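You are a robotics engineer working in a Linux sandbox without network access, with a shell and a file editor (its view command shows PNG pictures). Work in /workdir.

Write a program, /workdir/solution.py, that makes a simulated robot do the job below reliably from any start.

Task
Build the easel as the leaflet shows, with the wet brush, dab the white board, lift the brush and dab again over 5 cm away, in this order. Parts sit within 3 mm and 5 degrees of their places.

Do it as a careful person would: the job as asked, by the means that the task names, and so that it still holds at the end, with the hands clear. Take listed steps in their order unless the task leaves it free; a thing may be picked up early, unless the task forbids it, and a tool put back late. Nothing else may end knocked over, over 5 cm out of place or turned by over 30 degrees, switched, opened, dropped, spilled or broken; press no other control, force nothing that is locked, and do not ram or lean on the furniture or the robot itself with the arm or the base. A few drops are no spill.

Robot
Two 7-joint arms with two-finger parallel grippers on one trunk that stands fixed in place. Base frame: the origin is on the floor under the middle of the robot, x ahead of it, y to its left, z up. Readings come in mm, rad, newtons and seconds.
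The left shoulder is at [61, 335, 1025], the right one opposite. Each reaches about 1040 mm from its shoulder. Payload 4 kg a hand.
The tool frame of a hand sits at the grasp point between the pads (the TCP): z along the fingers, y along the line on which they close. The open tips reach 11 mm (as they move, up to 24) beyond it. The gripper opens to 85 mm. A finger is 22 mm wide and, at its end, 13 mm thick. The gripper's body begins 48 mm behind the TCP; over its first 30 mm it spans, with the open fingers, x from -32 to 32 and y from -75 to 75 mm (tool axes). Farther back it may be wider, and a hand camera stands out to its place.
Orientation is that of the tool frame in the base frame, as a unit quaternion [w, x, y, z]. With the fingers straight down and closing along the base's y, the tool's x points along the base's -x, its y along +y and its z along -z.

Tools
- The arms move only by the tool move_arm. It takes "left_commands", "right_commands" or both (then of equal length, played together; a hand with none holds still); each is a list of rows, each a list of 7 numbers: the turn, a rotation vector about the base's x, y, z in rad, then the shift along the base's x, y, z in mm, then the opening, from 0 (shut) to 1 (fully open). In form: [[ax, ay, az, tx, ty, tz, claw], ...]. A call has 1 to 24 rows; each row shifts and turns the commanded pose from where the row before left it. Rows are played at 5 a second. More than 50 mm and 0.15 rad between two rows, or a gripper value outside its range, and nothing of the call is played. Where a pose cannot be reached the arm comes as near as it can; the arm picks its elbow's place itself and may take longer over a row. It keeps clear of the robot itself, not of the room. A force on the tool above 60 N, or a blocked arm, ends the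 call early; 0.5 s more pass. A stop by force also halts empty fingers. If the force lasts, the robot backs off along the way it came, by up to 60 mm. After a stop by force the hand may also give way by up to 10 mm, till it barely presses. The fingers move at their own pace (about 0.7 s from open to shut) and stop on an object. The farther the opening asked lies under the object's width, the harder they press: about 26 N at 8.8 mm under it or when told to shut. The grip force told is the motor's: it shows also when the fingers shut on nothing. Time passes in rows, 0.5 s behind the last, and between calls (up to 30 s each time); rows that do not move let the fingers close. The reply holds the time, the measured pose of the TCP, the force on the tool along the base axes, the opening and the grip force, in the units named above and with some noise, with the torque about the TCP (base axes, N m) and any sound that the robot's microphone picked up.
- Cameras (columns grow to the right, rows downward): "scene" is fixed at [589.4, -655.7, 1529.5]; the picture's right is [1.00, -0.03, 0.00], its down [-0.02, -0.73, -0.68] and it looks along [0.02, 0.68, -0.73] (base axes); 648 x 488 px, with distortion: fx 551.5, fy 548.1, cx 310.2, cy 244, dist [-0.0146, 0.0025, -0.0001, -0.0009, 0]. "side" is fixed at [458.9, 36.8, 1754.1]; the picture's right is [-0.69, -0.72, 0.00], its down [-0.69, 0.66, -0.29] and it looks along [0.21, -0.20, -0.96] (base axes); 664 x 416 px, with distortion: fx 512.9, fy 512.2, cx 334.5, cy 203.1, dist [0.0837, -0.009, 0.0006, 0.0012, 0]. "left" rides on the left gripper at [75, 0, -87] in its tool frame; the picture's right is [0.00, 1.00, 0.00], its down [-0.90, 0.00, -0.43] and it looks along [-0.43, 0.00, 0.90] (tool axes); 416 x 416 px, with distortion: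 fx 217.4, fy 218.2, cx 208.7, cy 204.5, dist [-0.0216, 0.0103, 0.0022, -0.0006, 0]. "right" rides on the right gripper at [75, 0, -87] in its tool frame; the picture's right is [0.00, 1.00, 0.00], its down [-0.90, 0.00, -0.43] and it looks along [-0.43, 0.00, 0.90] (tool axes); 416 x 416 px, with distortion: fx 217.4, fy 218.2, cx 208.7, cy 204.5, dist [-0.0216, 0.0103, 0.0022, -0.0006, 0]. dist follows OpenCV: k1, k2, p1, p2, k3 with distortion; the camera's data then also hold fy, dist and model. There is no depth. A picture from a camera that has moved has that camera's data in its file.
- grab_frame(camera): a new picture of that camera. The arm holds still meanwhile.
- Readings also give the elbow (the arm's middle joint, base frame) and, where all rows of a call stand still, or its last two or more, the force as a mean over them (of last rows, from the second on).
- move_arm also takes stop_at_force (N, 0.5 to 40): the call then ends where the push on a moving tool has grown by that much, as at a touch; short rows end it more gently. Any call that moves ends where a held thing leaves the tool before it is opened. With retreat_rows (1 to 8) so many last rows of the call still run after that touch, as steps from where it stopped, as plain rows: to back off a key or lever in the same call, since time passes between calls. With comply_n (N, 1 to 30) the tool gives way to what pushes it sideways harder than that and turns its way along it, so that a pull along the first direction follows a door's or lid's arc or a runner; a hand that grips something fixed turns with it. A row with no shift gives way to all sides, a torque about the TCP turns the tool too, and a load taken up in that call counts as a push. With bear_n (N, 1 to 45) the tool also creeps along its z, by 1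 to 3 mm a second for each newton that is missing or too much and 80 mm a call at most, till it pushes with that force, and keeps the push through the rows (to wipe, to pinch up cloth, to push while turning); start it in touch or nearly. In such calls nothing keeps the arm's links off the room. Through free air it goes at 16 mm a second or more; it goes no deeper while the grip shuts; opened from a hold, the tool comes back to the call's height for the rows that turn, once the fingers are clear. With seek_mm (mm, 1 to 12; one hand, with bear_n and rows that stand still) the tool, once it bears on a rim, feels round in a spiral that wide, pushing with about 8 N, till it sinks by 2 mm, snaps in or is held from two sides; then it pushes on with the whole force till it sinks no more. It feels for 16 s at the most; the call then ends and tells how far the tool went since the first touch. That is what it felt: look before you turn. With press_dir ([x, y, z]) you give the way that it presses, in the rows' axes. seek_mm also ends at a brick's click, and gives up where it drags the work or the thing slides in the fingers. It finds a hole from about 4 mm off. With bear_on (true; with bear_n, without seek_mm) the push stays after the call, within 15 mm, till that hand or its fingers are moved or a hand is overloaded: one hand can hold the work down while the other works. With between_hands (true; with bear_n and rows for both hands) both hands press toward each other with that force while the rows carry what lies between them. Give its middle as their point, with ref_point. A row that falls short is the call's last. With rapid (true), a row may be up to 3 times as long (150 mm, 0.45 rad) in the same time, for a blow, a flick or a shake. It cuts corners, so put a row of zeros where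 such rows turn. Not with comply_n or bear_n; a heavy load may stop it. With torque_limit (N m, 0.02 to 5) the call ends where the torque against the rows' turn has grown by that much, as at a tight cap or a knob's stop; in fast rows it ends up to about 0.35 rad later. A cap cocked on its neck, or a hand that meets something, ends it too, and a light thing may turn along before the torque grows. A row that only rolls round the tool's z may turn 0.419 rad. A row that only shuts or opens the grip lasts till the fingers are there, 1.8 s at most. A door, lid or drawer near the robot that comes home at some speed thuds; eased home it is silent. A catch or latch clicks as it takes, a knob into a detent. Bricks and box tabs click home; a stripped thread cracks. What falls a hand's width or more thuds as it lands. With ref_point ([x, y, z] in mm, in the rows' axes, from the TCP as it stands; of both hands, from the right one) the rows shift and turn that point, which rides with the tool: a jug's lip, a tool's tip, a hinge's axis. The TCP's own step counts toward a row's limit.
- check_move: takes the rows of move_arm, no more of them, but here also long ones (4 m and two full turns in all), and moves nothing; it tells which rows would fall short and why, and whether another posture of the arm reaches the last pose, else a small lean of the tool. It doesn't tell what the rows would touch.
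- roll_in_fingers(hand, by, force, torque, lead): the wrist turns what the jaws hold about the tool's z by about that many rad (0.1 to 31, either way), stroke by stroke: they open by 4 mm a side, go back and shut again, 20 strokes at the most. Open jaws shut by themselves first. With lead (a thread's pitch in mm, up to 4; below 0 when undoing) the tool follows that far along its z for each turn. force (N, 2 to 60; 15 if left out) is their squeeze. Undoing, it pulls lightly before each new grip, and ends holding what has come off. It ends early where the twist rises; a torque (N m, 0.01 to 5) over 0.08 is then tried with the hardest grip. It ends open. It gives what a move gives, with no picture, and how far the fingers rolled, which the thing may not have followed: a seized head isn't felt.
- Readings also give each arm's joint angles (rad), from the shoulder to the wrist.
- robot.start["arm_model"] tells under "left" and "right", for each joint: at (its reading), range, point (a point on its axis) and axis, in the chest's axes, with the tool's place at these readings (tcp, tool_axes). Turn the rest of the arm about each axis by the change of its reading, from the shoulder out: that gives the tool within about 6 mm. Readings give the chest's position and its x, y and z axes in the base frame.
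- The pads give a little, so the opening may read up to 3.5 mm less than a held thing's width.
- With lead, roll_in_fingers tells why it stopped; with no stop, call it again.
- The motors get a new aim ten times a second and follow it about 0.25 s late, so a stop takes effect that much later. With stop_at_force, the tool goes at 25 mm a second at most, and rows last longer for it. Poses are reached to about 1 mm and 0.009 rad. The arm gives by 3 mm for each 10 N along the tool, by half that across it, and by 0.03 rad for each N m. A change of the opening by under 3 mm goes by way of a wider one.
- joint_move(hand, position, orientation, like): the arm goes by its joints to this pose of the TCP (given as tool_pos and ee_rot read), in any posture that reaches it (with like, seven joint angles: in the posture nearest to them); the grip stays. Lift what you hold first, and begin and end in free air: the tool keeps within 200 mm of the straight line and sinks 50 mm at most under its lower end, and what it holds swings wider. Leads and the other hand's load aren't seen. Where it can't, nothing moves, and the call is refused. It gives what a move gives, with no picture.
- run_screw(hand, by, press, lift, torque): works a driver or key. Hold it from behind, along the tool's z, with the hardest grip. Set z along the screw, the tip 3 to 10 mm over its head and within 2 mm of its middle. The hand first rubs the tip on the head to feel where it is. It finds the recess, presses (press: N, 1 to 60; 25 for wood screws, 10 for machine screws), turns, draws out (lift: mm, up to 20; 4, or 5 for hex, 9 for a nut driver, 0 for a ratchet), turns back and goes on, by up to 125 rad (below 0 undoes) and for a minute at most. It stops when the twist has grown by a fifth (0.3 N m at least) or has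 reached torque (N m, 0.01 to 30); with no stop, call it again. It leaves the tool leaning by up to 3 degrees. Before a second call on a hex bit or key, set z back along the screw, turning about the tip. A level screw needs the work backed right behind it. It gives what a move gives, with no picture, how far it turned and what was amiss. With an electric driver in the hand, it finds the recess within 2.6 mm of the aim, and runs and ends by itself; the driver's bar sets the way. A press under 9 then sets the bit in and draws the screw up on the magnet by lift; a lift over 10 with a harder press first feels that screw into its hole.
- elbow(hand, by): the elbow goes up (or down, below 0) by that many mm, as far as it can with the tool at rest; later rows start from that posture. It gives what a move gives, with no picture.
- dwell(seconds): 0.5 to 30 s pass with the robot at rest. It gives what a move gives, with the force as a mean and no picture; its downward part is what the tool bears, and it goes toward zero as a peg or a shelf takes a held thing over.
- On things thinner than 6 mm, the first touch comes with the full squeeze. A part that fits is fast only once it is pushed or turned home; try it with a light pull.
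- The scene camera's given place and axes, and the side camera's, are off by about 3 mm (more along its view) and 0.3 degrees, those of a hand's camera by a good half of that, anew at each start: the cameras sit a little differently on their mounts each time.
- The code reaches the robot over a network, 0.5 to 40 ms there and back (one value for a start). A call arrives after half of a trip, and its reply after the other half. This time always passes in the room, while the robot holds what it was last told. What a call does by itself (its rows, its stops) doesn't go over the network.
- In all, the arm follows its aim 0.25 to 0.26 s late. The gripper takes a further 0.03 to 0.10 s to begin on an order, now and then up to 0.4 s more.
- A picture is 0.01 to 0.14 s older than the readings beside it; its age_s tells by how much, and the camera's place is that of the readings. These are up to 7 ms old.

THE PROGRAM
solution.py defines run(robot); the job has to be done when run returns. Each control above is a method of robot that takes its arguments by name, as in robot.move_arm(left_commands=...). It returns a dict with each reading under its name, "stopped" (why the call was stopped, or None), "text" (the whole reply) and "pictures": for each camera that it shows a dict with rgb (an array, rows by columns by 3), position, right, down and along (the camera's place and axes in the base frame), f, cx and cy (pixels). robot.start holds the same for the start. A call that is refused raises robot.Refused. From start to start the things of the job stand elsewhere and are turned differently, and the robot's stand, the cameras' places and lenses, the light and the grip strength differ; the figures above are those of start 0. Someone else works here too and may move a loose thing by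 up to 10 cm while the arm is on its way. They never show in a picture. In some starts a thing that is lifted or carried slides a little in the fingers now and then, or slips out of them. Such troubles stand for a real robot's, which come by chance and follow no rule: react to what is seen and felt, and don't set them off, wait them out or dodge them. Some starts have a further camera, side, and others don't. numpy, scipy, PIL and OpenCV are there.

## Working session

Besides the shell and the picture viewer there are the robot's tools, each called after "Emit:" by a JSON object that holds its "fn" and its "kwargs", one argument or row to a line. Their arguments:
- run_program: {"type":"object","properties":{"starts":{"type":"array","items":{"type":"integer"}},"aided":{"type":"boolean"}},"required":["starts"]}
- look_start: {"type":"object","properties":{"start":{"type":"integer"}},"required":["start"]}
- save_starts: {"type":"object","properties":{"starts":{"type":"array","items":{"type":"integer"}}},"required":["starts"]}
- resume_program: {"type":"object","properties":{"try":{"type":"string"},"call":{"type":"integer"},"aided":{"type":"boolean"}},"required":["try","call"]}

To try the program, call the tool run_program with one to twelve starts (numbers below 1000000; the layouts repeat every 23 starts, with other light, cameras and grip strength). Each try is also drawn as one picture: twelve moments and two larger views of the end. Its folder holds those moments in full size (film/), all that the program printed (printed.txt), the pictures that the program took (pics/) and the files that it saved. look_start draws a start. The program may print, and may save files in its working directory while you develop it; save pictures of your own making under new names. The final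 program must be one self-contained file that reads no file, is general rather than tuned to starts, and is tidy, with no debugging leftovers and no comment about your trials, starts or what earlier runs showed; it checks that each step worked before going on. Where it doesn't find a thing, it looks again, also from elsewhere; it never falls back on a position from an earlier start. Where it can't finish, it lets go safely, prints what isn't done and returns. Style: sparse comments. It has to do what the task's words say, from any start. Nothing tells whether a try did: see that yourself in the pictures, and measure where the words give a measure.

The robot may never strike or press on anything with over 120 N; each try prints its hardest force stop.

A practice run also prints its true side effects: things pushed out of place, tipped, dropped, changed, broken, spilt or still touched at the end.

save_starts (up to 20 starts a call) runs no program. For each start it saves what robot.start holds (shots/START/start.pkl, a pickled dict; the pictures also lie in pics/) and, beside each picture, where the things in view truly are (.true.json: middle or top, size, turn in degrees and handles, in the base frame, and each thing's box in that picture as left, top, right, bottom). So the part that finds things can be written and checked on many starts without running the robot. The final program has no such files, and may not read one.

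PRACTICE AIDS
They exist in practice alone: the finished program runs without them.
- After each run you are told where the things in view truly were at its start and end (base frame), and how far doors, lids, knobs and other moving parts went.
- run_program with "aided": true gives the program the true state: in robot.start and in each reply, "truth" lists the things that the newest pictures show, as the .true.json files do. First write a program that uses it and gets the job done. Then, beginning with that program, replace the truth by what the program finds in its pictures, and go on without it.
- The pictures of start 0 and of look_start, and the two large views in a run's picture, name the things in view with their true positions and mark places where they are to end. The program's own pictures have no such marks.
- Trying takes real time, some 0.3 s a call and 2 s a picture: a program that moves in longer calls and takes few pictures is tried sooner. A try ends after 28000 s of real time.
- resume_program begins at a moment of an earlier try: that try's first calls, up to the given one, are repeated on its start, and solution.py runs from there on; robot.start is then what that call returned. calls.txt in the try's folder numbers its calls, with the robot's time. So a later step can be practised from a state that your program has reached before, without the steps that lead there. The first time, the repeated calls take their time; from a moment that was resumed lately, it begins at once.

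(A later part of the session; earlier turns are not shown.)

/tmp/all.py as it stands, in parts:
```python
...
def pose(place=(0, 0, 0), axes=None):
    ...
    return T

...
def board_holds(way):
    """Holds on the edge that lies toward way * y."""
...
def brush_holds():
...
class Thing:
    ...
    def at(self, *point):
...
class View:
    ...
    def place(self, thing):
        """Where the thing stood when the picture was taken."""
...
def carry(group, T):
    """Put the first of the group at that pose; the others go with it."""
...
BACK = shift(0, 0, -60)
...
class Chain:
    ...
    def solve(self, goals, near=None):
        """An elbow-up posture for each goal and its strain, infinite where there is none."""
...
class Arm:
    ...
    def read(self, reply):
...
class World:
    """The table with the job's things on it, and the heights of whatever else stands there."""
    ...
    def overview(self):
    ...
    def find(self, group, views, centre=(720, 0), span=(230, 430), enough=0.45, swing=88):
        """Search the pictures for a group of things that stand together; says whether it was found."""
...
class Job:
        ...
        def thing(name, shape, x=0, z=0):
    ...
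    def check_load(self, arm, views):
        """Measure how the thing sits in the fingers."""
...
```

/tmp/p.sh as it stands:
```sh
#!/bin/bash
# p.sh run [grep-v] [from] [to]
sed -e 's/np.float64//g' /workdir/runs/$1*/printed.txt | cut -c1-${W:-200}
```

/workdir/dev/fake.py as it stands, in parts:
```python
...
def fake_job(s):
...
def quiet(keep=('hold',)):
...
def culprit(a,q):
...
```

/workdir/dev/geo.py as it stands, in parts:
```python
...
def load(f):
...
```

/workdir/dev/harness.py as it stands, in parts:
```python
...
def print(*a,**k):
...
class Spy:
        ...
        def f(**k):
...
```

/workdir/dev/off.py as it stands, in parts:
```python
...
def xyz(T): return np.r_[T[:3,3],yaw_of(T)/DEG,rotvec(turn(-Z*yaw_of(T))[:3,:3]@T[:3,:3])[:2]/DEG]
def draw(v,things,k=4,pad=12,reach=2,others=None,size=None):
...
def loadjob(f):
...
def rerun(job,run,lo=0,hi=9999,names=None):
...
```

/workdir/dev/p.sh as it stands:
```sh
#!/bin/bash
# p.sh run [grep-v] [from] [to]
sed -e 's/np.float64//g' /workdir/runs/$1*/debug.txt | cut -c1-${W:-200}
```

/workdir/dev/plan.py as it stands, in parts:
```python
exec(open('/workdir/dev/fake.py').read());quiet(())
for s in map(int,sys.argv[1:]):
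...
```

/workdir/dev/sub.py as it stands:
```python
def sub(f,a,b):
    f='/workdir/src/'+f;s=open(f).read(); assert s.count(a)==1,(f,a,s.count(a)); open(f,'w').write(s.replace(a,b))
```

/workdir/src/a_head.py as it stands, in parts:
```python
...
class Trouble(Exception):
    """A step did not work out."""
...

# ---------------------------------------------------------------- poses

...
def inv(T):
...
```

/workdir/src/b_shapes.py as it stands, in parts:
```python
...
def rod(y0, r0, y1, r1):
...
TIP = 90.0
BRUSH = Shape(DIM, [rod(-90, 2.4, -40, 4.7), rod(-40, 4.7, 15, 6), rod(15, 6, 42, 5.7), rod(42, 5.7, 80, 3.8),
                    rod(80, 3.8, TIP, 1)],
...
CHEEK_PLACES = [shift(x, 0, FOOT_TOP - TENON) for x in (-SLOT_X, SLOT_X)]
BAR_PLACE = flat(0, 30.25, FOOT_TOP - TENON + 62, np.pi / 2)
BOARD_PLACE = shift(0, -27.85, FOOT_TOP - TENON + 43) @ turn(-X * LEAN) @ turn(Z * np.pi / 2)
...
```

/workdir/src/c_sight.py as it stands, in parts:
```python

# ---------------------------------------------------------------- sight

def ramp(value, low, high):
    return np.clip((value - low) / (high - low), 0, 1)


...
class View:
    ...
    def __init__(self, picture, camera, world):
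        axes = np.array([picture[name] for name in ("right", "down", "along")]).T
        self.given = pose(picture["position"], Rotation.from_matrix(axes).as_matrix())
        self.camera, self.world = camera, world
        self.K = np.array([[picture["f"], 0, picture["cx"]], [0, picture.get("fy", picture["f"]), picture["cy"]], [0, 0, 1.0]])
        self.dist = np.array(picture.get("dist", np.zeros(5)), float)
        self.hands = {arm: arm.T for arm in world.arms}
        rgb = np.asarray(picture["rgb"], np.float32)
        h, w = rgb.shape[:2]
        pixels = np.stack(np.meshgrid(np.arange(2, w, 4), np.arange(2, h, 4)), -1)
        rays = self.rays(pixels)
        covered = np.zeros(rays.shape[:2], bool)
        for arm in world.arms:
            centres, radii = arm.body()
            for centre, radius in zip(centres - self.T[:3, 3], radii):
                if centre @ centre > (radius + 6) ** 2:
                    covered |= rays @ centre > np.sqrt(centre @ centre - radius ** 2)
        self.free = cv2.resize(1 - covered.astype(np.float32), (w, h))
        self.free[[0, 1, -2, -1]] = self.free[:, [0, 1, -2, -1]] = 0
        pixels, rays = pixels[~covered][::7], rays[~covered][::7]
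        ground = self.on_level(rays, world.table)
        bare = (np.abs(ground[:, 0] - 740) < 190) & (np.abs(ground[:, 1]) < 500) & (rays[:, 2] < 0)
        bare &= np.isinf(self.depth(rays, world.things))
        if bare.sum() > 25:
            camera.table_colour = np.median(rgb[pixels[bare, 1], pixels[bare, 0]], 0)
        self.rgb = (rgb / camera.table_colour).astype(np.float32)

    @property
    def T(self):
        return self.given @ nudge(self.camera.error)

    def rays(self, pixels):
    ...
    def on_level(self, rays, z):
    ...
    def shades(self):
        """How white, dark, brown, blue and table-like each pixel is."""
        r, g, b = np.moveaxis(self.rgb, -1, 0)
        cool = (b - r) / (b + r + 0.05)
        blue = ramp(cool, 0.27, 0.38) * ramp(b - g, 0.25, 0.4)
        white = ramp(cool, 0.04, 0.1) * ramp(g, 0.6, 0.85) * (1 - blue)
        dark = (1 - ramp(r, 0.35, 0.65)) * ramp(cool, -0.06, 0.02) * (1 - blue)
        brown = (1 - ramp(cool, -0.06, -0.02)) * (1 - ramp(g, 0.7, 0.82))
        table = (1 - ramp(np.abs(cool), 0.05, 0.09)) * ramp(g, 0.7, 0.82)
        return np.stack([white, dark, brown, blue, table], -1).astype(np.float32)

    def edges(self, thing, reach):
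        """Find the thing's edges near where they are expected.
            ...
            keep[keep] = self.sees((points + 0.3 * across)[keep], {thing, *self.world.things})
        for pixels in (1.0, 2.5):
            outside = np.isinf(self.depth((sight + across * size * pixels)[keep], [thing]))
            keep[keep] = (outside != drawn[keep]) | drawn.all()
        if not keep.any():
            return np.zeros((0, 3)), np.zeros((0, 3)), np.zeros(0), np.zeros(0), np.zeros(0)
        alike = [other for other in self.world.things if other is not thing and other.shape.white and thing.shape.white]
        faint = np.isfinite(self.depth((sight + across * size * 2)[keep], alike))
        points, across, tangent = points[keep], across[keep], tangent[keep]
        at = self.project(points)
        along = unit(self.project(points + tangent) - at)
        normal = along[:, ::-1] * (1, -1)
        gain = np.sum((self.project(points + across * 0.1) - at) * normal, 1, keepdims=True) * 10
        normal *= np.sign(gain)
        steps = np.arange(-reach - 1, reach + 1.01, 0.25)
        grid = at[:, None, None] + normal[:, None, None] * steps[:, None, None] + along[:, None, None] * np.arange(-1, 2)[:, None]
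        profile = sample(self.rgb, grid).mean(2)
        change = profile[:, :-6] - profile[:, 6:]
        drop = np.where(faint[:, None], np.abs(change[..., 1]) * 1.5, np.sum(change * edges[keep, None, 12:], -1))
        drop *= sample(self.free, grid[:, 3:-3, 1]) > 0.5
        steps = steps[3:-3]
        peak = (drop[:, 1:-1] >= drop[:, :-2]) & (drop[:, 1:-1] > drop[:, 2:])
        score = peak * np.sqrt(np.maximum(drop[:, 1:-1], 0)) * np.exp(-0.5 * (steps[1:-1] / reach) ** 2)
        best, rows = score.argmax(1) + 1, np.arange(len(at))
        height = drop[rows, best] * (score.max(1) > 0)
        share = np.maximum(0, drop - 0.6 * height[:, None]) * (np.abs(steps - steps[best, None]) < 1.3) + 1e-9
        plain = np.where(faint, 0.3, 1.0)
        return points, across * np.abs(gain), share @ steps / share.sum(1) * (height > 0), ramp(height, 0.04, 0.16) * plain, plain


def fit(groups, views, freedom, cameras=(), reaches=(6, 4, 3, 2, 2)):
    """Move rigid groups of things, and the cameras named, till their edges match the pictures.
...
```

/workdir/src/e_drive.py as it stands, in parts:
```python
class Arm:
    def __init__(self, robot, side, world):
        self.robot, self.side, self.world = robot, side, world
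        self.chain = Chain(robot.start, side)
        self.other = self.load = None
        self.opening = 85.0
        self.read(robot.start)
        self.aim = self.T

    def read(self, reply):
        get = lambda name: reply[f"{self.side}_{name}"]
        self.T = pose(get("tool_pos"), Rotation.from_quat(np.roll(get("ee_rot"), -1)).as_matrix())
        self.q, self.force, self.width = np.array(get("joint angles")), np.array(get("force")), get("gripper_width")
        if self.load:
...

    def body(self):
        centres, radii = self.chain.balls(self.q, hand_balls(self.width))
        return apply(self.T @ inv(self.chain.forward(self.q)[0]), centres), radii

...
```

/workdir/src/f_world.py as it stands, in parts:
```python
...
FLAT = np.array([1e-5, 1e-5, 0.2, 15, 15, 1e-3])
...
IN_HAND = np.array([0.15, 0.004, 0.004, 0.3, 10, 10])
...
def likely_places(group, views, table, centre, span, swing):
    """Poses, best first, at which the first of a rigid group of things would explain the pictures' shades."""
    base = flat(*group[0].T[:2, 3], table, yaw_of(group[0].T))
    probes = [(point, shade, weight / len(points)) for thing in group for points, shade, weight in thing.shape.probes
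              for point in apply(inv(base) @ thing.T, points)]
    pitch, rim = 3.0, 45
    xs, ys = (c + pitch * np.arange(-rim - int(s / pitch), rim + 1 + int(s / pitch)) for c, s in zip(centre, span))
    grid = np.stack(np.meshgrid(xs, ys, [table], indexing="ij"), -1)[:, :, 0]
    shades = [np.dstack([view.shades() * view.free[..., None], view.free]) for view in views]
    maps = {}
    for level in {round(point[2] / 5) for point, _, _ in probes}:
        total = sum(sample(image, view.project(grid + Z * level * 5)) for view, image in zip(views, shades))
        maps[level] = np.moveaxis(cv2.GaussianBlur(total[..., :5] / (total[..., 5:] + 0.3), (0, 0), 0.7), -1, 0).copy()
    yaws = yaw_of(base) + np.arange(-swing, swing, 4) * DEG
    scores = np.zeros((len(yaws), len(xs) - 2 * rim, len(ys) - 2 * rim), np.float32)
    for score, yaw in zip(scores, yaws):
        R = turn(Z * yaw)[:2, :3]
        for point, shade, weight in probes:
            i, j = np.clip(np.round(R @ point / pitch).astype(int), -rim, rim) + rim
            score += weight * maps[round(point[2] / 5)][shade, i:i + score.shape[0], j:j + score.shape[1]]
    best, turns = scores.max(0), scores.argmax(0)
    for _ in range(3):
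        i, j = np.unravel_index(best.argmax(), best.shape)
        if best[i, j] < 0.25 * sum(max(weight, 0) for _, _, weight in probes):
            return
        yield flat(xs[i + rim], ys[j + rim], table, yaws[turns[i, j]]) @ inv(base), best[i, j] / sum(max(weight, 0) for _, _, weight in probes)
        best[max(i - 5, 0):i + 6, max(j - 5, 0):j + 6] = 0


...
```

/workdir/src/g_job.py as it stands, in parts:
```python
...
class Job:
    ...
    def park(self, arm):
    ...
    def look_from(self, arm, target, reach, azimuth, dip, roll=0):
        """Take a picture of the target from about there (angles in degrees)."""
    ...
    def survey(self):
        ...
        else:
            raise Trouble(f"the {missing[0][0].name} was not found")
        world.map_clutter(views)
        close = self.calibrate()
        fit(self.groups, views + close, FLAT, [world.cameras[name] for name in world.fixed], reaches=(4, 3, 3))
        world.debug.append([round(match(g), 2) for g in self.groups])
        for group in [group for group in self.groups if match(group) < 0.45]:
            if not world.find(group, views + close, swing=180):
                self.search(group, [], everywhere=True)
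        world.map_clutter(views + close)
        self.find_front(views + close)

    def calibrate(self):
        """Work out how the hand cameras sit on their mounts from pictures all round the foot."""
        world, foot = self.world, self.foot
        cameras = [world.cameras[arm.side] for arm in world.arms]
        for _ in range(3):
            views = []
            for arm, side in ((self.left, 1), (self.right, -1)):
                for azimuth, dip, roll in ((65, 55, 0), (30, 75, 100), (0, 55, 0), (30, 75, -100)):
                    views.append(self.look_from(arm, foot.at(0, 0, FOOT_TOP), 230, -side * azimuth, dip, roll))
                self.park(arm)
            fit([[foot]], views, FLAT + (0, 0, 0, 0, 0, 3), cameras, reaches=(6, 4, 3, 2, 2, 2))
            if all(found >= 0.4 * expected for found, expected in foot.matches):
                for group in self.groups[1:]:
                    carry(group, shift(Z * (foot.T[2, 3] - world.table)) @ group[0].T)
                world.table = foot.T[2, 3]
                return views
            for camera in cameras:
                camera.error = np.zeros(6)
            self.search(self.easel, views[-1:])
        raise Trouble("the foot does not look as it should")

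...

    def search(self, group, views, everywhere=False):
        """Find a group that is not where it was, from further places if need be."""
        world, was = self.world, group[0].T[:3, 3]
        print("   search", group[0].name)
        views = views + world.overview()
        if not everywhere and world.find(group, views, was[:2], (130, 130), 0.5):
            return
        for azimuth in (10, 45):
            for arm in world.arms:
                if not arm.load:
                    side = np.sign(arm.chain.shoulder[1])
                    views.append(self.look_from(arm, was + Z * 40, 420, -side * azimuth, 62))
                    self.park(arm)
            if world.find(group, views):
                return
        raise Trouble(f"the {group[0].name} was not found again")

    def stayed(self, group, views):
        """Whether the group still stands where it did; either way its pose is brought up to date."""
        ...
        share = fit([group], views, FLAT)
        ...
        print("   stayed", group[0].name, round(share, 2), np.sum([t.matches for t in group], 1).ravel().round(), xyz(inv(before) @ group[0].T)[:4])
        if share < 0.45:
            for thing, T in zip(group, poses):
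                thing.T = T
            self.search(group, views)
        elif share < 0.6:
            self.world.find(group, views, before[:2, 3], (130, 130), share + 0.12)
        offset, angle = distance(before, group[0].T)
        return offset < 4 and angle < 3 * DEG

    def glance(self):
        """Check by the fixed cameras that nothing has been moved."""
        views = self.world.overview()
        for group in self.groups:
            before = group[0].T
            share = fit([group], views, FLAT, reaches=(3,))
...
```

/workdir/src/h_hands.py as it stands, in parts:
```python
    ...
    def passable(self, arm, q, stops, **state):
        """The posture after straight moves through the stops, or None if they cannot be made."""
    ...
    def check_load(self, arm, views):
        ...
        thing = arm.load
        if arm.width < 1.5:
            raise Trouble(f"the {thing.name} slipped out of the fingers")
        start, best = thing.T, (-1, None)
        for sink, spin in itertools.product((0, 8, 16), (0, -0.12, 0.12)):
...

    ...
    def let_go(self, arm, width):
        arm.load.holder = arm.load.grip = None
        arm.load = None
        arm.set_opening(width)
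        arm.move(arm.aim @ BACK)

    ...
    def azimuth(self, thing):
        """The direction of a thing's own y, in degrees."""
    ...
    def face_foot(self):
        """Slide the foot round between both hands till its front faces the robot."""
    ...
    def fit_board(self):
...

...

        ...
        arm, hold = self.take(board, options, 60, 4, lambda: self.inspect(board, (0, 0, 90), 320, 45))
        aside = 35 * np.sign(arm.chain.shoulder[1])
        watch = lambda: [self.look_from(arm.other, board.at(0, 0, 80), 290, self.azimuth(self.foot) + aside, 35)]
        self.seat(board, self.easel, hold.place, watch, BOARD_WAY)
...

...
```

View /workdir/out/a.png

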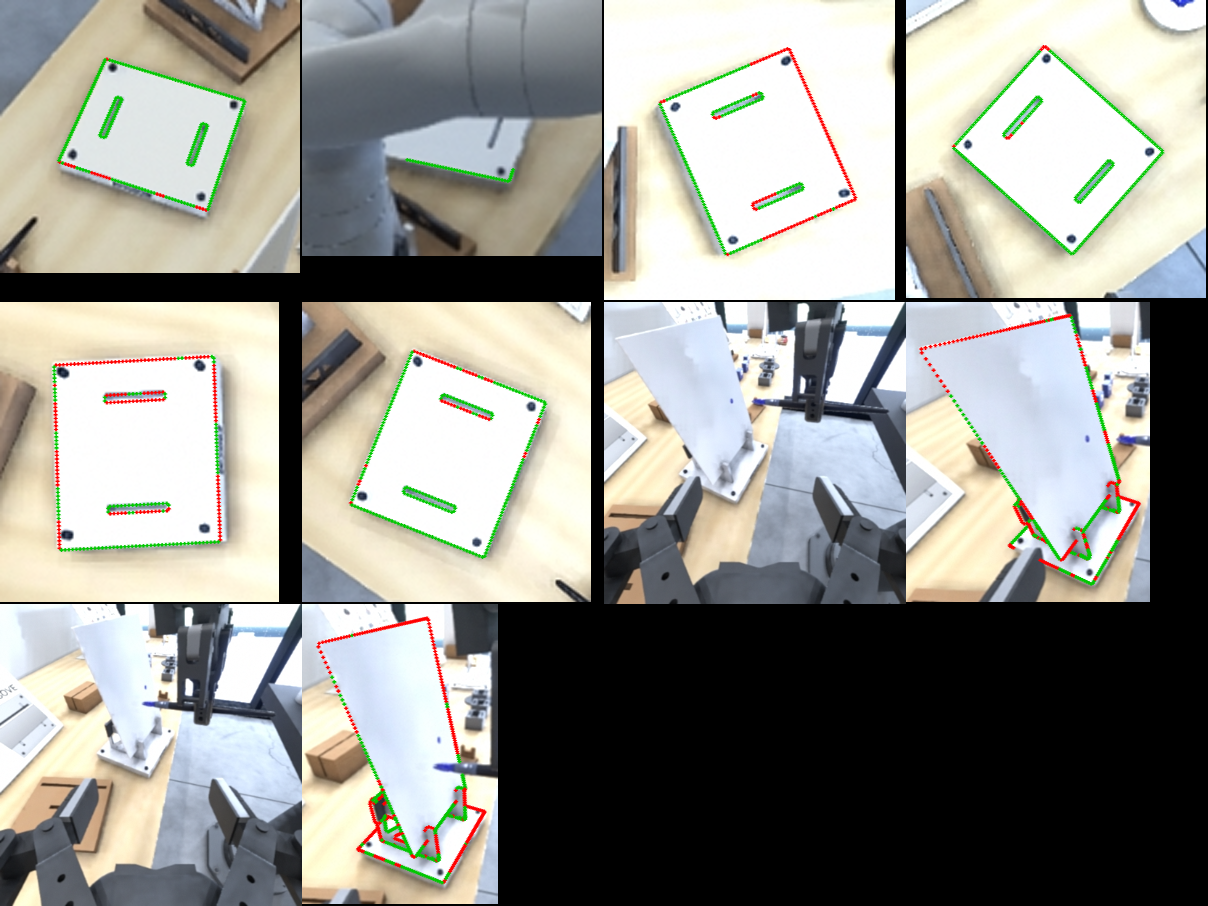

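```bash
cd /workdir && cat > /tmp/t.py <<'EOF'
exec(open('/workdir/dev/off.py').read())
def TT(r,s): return pose(r[s+'_tool_pos'],Rotation.from_quat(np.roll(r[s+'_ee_rot'],-1)).as_matrix())
for run,a,b,n,s in(('031_start0',92,99,'easel cheek','left'),('031_start0',145,149,'cross bar','left'),('031_start0',213,220,'wet brush','right'),('031_start3',82,90,'easel cheek','left'),('031_start3',136,138,'cross bar','left')):
    log=pickle.load(open(f'/workdir/runs/{run}/log.pkl','rb'));print(run)
    for j in range(a,b+1):
        c,k,r=log[j]
        if s+'_tool_pos' not in r or s+'_commands' not in k: continue
        T=TT(r,s);t=min((t for t in r['truth'] if t['name']==n),key=lambda t:np.linalg.norm(t['centre']-T[:3,3]))
        print(' ',j,r['t'],len(k[s+'_commands']),np.sum(k[s+'_commands'],0)[3:6].round(),T[:3,3].round(),r[s+'_gripper_width'],r[s+'_grasp_force'],(t['centre']-T[:3,3]).round(),t['tilt'],t['foot_top_z'],r['text'].count('sound'))
EOF
python /tmp/t.py; dev/p.sh 031_start0 | grep "load\|down\|press\|mark\|verify"
```

```text
031_start0
  92 196.2 1 [0. 0. 0.] [687. 165. 822.] 4.7 23.8 [10.  6.  4.] 1 [746.0, 908.0] 0
  93 198.1 3 [ 0.  0. 30.] [688. 165. 853.] 4.7 23.3 [10.  6.  4.] 0 [776.0, 938.0] 0
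  94 204.4 18 [ -97. -129.    3.] [590.  36. 855.] 4.7 24.1 [12. -3. -6.] 0 [768.0, 930.0] 0
031_start0
  145 301.9 3 [ 0.  0. 30.] [738.  98. 817.] 4.8 23.5 [  2.  -1. -23.] 3 [778.0, 809.0] 0
  146 308.5 24 [ -55. -113.  123.] [685. -15. 940.] 4.8 23.5 [  3.  -2. -24.] 7 [899.0, 935.0] 0
  147 310.6 8 [-55.  -4. -35.] [630. -19. 906.] 4.8 23.2 [  1.  -2. -28.] 3 [863.0, 894.0] 0
031_start0
  213 446.6 3 [  2.  -3. -21.] [ 544. -216.  813.] 30.0 0.0 [  4. -17. -45.] 0 [762.0, 774.0] 0
  214 449.2 4 [  3. -11. -43.] [ 545. -225.  772.] 30.0 0.0 [ 3. -8. -4.] 0 [762.0, 774.0] 0
  215 450.1 1 [0. 0. 0.] [ 546. -224.  772.] 11.1 25.7 [ 3. -8. -4.] 1 [762.0, 774.0] 0
  216 452.2 3 [ 0.  0. 35.] [ 546. -224.  806.] 11.1 25.7 [ 3. -8. -4.] 1 [796.0, 808.0] 0
  217 458.0 19 [-94. 214. 103.] [452. -11. 911.] 11.1 25.6 [ 9. -3. -6.] 12 [881.0, 928.0] 0
031_start3
  82 177.4 1 [0. 0. 0.] [644. 244. 826.] 5.1 39.3 [15.  0.  1.] 1 [746.0, 908.0] 0
  83 179.3 3 [ 0.  0. 30.] [644. 244. 857.] 4.8 39.0 [16.  1.  1.] 0 [777.0, 939.0] 0
  84 191.2 24 [ -64. -180.    1.] [581.  63. 858.] 4.8 39.3 [15. -1. -9.] 1 [767.0, 931.0] 0
  88 201.7 3 [-1.  0. -5.] [581.  64. 853.] 4.8 39.8 [ 15.  -2. -15.] 1 [757.0, 920.0] 0
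  89 204.1 11 [ -1.  -0. -20.] [580.  63. 843.] 4.8 39.3 [ 15.  -2. -15.] 0 [747.0, 909.0] 0
  90 205.4 4 [ 0. -0. 10.] [580.  63. 852.] 4.8 40.0 [ 15.  -2. -14.] 1 [757.0, 919.0] 0
031_start3
  136 283.3 4 [ -0.  -3. -45.] [661. 160. 789.] 16.2 0.1 [  2.   0. -25.] 0 [749.0, 779.0] 0
  137 284.4 1 [0. 0. 0.] [661. 160. 789.] 4.7 39.1 [  3.  -1. -25.] 2 [749.0, 779.0] 0
  138 286.5 3 [ 0.  0. 30.] [662. 161. 818.] 0.0 33.5 [  2.  -2. -54.] 0 [749.0, 779.0] 0
   load cheek 0.79 [  0.22  -0.6  -10.06   0.01   0.01   0.23] [146. 179.  17.  27.]
   down True [ 0.72 -0.44  0.78 -0.4   0.15 -0.16] [-0.3 -0.3  0.1]
   verify cheek 0.83 [ 0.57  0.54  1.12 -0.14  0.4  -0.2 ]
   load cheek 0.71 [ 0.22 -2.   -4.11 -0.05 -0.33  0.12] [ 75. 103.   4.   8.]
   down False [-0.49  0.58  0.69  0.03  0.36  0.31] [-1.9  1.8  5.5]
   verify cheek 0.75 [0.08 0.6  0.81 0.23 0.46 0.04]
   load cross bar 0.85 [ 0.67 -0.16 -2.4  -0.17  0.87  0.28] [80. 92. 46. 56.]
   down True [-4.08  0.03 11.57  0.03  0.14  3.13] [ 0.6 -0.2  0.9]
   pressed [ -0.08  29.56  69.36 -90.35   0.43   0.33] [ 1.  -0.6  7.2]
   verify cross bar 0.92 [ 0.52  0.17  2.27 -0.09  0.26  1.27]
   load board 0.43 [-0.1  -2.06  1.93  0.12 -0.28  0.  ] [ 30. 191.   7.  77.]
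   down True [-1.4  -0.64  1.48 -0.07 -0.1  -0.09] [1.1 0.  0.1]
   verify board 0.55 [-0.76 -0.65  1.52  0.83 -0.33  0.25]
   load brush 0.52 [-1.   -2.6  -0.18  0.07  2.02 -0.  ] [  8. 124.  41. 117.]
   mark [ -2.3  -34.8   88.88]
   load brush 0.47 [ -0.35   0.12 -10.42  -0.03   6.57  -0.  ] [ 10. 118.  48. 117.]
   mark [-2.3  36.44 89.28]
   load brush 0.72 [ 0.16  1.57  4.75  0.15 -3.1   0.  ] [ 66.  70.   0.   0.  67. 113.]
   down False [-0.89  1.74 -2.24  0.3  -0.02  0.07] [ 1.   0.2 -0.8]
```

```bash
cd /workdir && cat > dev/vt.py <<'EOF'
# vision test on logged runs: held board / brush against truth; easel shares
exec(open('/workdir/dev/off.py').read())
_print=print
def print(*a,**k):
    if not(isinstance(a[0],str) and a[0].startswith('   ')): _print(*a,**k)
def cases(run):
    d=open(f'/workdir/runs/{run}/debug.txt').read().split('\n');M={l.split()[1]:int(l.split()[3]) for l in d if l.startswith('== ')}
    for name,st,en,tn,H in(('board','bar','board','white board',None),('brush','board','d0','wet brush',brush_holds()),('brush','d0','d1','wet brush',brush_holds())):
        if en not in M: continue
        l=[x for x in d if x.startswith('   hold '+name)][-1].split();job=loadjob(f'{run}/state_{st}.pkl');arm=getattr(job,l[2]);th=getattr(job,name)
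        H=H or board_holds(1 if l[2]=='left' else -1)
        V,log=rerun(job,run,M[st],M[en],('left','right'))
        prs=[(a,b) for a,b in zip(V,V[1:]) if b.i==a.i+1 and b.name==l[2]]
        vs=list(prs[0]);V,log=rerun(job,run,vs[0].i,vs[1].i,('left','right'))
        th.holder=arm;arm.load=th;th.grip=H[int(l[3])].grip;th.T=arm.T@th.grip
        for g in job.groups:
            if th in g: g.remove(th)
        t=[t for t in log[V[1].i][2]['truth'] if t['name']==tn][0]
        yield job,arm,th,V,t,log
if __name__=='__main__':
  ims=[]
  for run in sys.argv[1:]:
    for job,arm,th,V,t,log in cases(run):
        sh=fit([job.easel],V,FLAT);f=[t for t in log[V[1].i][2]['truth']+log[V[0].i][2]['truth'] if t['name']=='easel foot']
        job.check_load(arm,V);s=fit([[th]],V,IN_HAND/100,reaches=(2,))
        print(run,th.name,'easel',round(sh,2),(job.foot.T[:2,3]-f[0]['centre'][:2]).round(1) if f else '','load',round(s,2),np.ravel(th.matches).round(),(th.at(th.shape.centre)-t['centre']).round(1))
        for v in V:
            im=draw(v,[th],size=240,pad=25);ims.append(cv2.copyMakeBorder(im,0,242-im.shape[0],0,242-im.shape[1],0))
  while len(ims)%6: ims.append(ims[0]*0)
  cv2.imwrite('/workdir/out/a.png',np.vstack([np.hstack(ims[i:i+6]) for i in range(0,len(ims),6)]))
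EOF
python dev/vt.py 031_start0 031_start1 031_start4 031_start5
cat > /tmp/e.py <<'EOF'
import sys;sys.path.insert(0,'/workdir/dev')
from sub import sub
sub('c_sight.py','''        self.rgb = (rgb / camera.table_colour).astype(np.float32)
''','''        self.rgb = (rgb / camera.table_colour).astype(np.float32)
        self.burnt = ramp(rgb.min(-1), 245, 252)
        # In a bright picture, white has less room to stand out from the table.
        white = np.minimum(WHITE_ON_TABLE, 255 / camera.table_colour)
        self.contrast = np.clip((white[2] - white[0]) / (WHITE_ON_TABLE[2] - WHITE_ON_TABLE[0]), 0.35, 1)
''')
sub('c_sight.py','''white = ramp(cool, 0.04, 0.1) *''','''white = ramp(cool / self.contrast, 0.04, 0.1) *''')
sub('c_sight.py','''        table = (1 - ramp(np.abs(cool), 0.05, 0.09)) * ramp(g, 0.7, 0.82)
''','''        table = (1 - ramp(np.abs(cool), 0.05, 0.09)) * ramp(g, 0.7, 0.82) * (1 - np.maximum(white, self.burnt))
''')
sub('c_sight.py','''        points, across, tangent = points[keep], across[keep], tangent[keep]
''','''        points, across, tangent = points[keep], across[keep], tangent[keep]
        behind = self.on_level(sight[keep], self.world.table)[:, 0]
        off_table = ~drawn[keep] & ((behind < self.world.edge + 5) | (behind > 960) | (sight[keep, 2] > 0))
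''')
sub('c_sight.py','''        drop = np.where(faint[:, None], np.abs(change[..., 1]) * 1.5, np.sum(change * edges[keep, None, 12:], -1))
''','''        drop = np.sum(change * edges[keep, None, 12:], -1) / (self.contrast if thing.shape.white else 1)
        drop[off_table] = 0.5 * np.linalg.norm(change[off_table], axis=-1)
        drop[faint] = 1.5 * np.abs(change[faint, :, 1])
''')
sub('c_sight.py','''plain = np.where(faint, 0.3, 1.0)''','''plain = np.where(faint, 0.3, np.where(off_table, 0.6, 1.0))''')
sub('c_sight.py','''# ---------------------------------------------------------------- sight
''','''# ---------------------------------------------------------------- sight

WHITE_ON_TABLE = np.array([1.09, 1.17, 1.34])

''')
sub('f_world.py','< 0.25 * sum','< 0.15 * sum')
EOF
python /tmp/e.py; echo; python dev/vt.py 031_start0 031_start1 031_start4 031_start5
```

```text
031_start0 board easel 0.64 [-0.7 -0.6] load 0.42 [ 99. 194.   2.  47.] [-0.2  0.4  0.6]
031_start0 brush easel 0.65 [-1.  -0.1] load 0.57 [ 62. 116.  57.  90.] [-1.6  1.3  0. ]
031_start0 brush easel 0.65 [-0.1  0.3] load 0.73 [ 79. 103.  62.  88.] [-0.9  0.5  1.6]
031_start1 board easel 0.77 [-0.7 -1.4] load 0.75 [114. 154.  31.  40.] [-0.6 -1.6  0.1]
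031_start1 brush easel 0.71 [-0.4 -1.4] load 0.68 [ 53.  86.  74. 100.] [ 0.4 -0.1 -0.1]
031_start1 brush easel 0.76 [-0.5 -1.8] load 0.8 [ 82. 103.  82. 102.] [ 0.7  0.1 -0.3]
031_start4 board easel 0.74 [-0.4  0.7] load 0.7 [111. 150.  38.  64.] [-0.5  0.5 -0.1]
031_start4 brush easel 0.71 [0.1 0.8] load 0.64 [ 68. 113.  57.  82.] [-1.9  0.2  1.3]
031_start4 brush easel 0.73 [0.3 0.7] load 0.77 [ 81. 103.  63.  85.] [-1.1  0.4 -0.2]
031_start5 board easel 0.81 [-0.8 -0.7] load 0.45 [ 53. 145.  25.  30.] [ 0.  -1.5 -1.6]
031_start5 brush easel 0.38 [ 0.2 -0.6] load 0.56 [ 46. 109.  52.  65.] [-1.   0.1  0.3]

031_start0 board easel 0.71 [-0.8 -0.6] load 0.66 [ 99. 153.  22.  30.] [-0.   0.3 -0.1]
031_start0 brush easel 0.74 [-1.1  0. ] load 0.71 [71. 90. 47. 76.] [-1.3  1.2  0.1]
031_start0 brush easel 0.71 [-0.   0.2] load 0.77 [67. 85. 57. 76.] [-1.4  0.5  1.4]
031_start1 board easel 0.77 [-0.7 -1.4] load 0.86 [112. 126.  31.  39.] [-0.6 -1.6  0.1]
031_start1 brush easel 0.85 [-0.3 -1.4] load 0.75 [50. 64. 67. 91.] [ 0.5 -0.1  0. ]
031_start1 brush easel 0.83 [-0.4 -1.8] load 0.84 [75. 88. 77. 94.] [ 0.7  0.1 -0.3]
031_start4 board easel 0.74 [-0.4  0.7] load 0.77 [114. 136.  39.  63.] [-0.5  0.6  0.1]
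031_start4 brush easel 0.82 [0.1 0.7] load 0.78 [75. 93. 57. 75.] [-2.4  0.3  0.2]
031_start4 brush easel 0.78 [0.3 0.7] load 0.83 [76. 87. 60. 76.] [-1.   0.4 -0.1]
031_start5 board easel 0.85 [-0.8 -0.8] load 0.67 [ 93. 124.   9.  27.] [ 0.2 -2.3  0.2]
031_start5 brush easel 0.49 [ 0.2 -0.1] load 0.68 [52. 85. 37. 46.] [-0.5  0.  -0.4]
```

View /workdir/out/a.png

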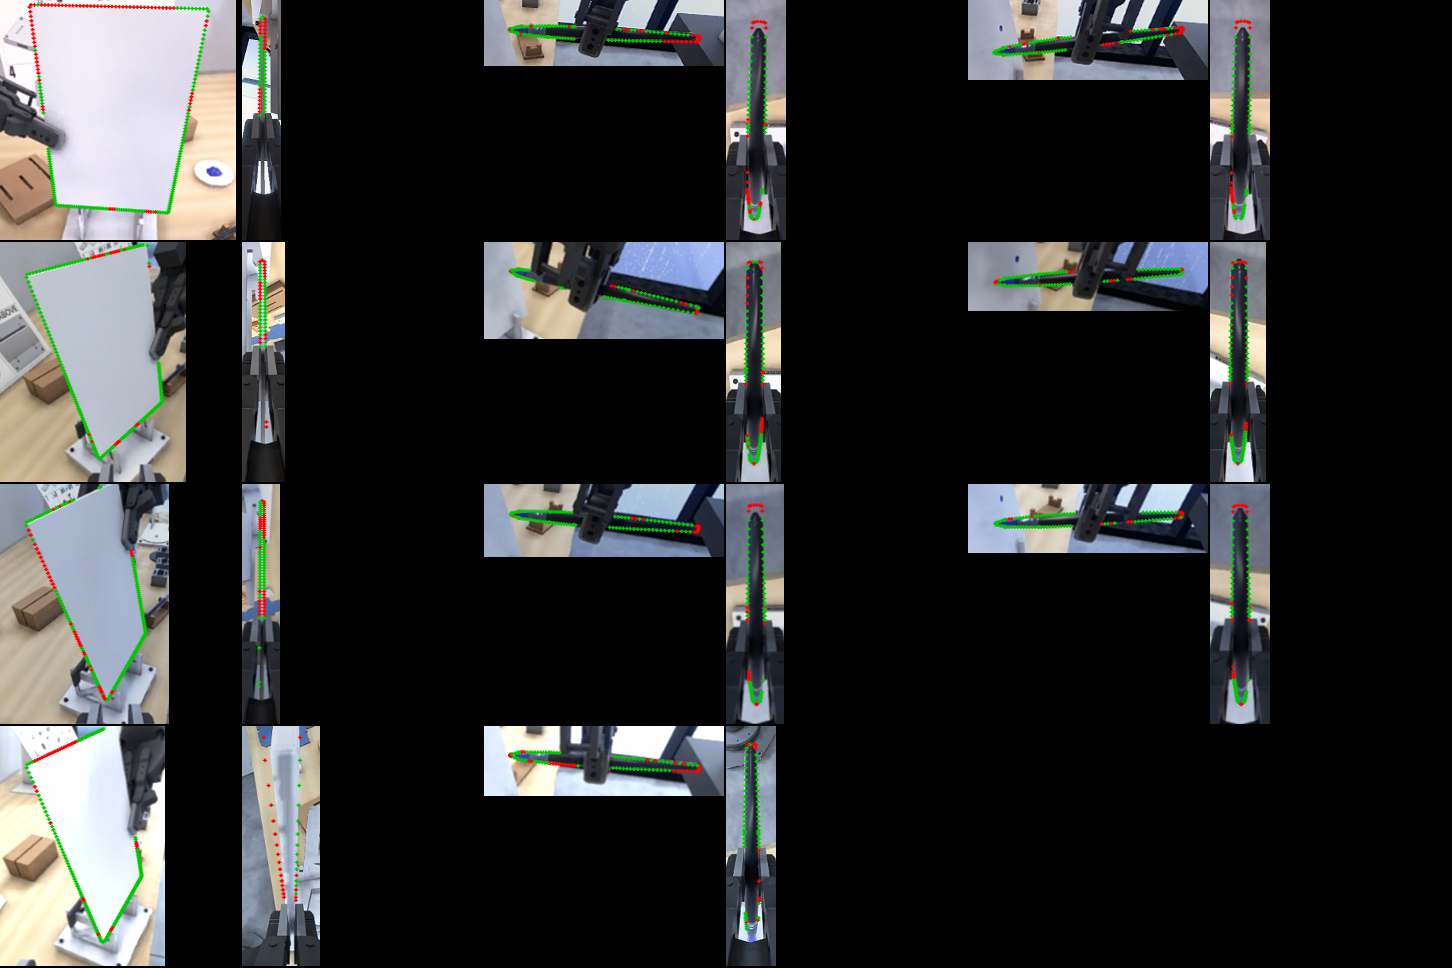

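```bash
cd /workdir && cat > /tmp/e.py <<'EOF'
import sys;sys.path.insert(0,'/workdir/dev')
from sub import sub
sub('b_shapes.py','[rod(-90, 2.4, -40, 4.7), ','[rod(-90, 0.6, -84, 2.6), rod(-84, 2.6, -40, 4.7), ')
sub('a_head.py','''# ---------------------------------------------------------------- poses''','''class Slipped(Trouble):
    """A held thing has left the fingers."""


# ---------------------------------------------------------------- poses''')
sub('e_drive.py','''        self.aim = self.T
        return reply
''','''        self.aim = self.T
        for arm in (self, self.other):
            if arm.load and arm.width < 1.5:
                raise Slipped(f"the {arm.unload().name} slipped out of the fingers")
        return reply
''')
sub('e_drive.py','''    def body(self):''','''    def unload(self):
        thing, self.load = self.load, None
        thing.holder = thing.grip = None
        return thing

    def body(self):''')
sub('h_hands.py','''        arm.load.holder = arm.load.grip = None
        arm.load = None
''','''        arm.unload()
''')
sub('h_hands.py','''        if arm.width < 1.5:
            raise Trouble(f"the {thing.name} slipped out of the fingers")
''','')
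sub('g_job.py','''        if share < 0.45:
            for thing, T in zip(group, poses):
                thing.T = T
            self.search(group, views)
        elif share < 0.6:
            self.world.find(group, views, before[:2, 3], (130, 130), share + 0.12)
''','''        if share < 0.6:
            views, fitted = views + self.world.overview(), group[0].T
            share = fit([group], views, FLAT, reaches=(3,))
            carry(group, fitted)
            print("   with overview", round(share, 2))
            if not self.world.find(group, views, before[:2, 3], (130, 130), max(share + 0.12, 0.45)) and share < 0.45:
                for thing, T in zip(group, poses):
                    thing.T = T
                self.search(group, views)
''')
sub('g_job.py','''        views = views + world.overview()
        if not everywhere and world.find(group, views, was[:2], (130, 130), 0.5):
            return
''','''        views = list(views)
''')
sub('g_job.py','def search(self, group, views, everywhere=False):','def search(self, group, views):')
sub('g_job.py','self.search(group, [], everywhere=True)','self.search(group, [])')
sub('g_job.py','self.search(self.easel, views[-1:])','self.search(self.easel, world.overview())')
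sub('h_hands.py','''        aside = 35 * np.sign(arm.chain.shoulder[1])
        watch = lambda: [self.look_from(arm.other, board.at(0, 0, 80), 290, self.azimuth(self.foot) + aside, 35)]''','''        aside = 5 * np.sign(arm.chain.shoulder[1])
        watch = lambda: [self.look_from(arm.other, board.at(0, 0, 70), 300, self.azimuth(self.foot) + aside, 52)]''')
EOF
python /tmp/e.py; cat > /tmp/t.py <<'EOF'
exec(open('/workdir/dev/fake.py').read());quiet(())
job=loadjob('031_start2/state_end.pkl');w=job.world
V,log=rerun(job,'031_start2');w.things+=[job.foot];print(w.find(job.easel,V[:6],enough=.36,swing=180),World.debug,xyz(job.foot.T))
for s in (20,):
    job=fake_job(s);w=job.world
    for a in w.arms: job.park(a)
    job.face_foot()
    for t,p in zip(job.cheeks+[job.bar,job.board],CHEEK_PLACES+[BAR_PLACE,BOARD_PLACE]): t.T=job.foot.T@p
    print(s,'foot',xyz(job.foot.T)[:4],'brush',xyz(job.brush.T)[:4])
    a=job.right;H=brush_holds()
    picks=np.array([job.brush.T@inv(h.grip) for h in H]);puts=np.array([job.foot.T@h.place@inv(h.grip) for h in H])
    qa,sa=a.chain.solve(picks);qb,sb=a.chain.solve(puts);qc,sc=a.chain.solve(picks@BACK);c=sa+sb+[h.cost for h in H]
    a.opening=30
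    for i in np.argsort(c)[:9]: print('  ',i,sa[i].round(1),sb[i].round(1),sc[i].round(1),round(H[i].cost,1),'pick',culprit(a,qa[i]),job.passable(a,qb[i],[puts[i],puts[i]@BACK],width=16) is not None,job.passable(a,qc[i],[picks[i]@BACK,picks[i]],width=30) is not None)
EOF
python /tmp/t.py
```

```text
True [(0.57, 0.9)] [ 637.71    1.07  740.   -167.31   -0.      0.  ]
20 foot [ 582.67   13.33  740.   -102.  ] brush [ 570. -124.  768. -177.]
   9 0.0 0.0 0.0 0.1 pick -27 (room -27 ball 36/59 tool [   0.    0. -155.] near board [ -5. -90. 139.]) True False
   15 0.0 0.0 0.0 0.2 pick -40 (room -40 ball 35/59 tool [   0.    0. -118.] near board [  3. -72.  92.]) True False
   3 0.0 0.0 0.0 0.5 pick -23 (room -23 ball 44/59 tool [  82.   -0. -101.] near board [ -3. -50.  89.]) True False
   11 0.0 0.0 0.0 0.5 pick -27 (room -27 ball 36/59 tool [   0.    0. -155.] near board [ -5. -90. 139.]) True False
   10 0.0 0.1 0.0 0.5 pick -27 (room -27 ball 36/59 tool [   0.    0. -155.] near board [ -5. -90. 139.]) True False
   16 0.0 0.0 0.0 0.7 pick -40 (room -40 ball 35/59 tool [   0.    0. -118.] near board [  3. -72.  92.]) True False
   17 0.0 0.0 0.0 0.7 pick -40 (room -40 ball 35/59 tool [   0.    0. -118.] near board [  3. -72.  92.]) True False
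   5 0.0 0.0 0.0 0.9 pick -23 (room -23 ball 44/59 tool [  82.   -0. -101.] near board [ -3. -50.  89.]) True False
   6 0.0 0.0 0.0 1.1 pick -27 (room -27 ball 36/59 tool [   0.    0. -155.] near board [ -5. -90. 139.]) True False
```

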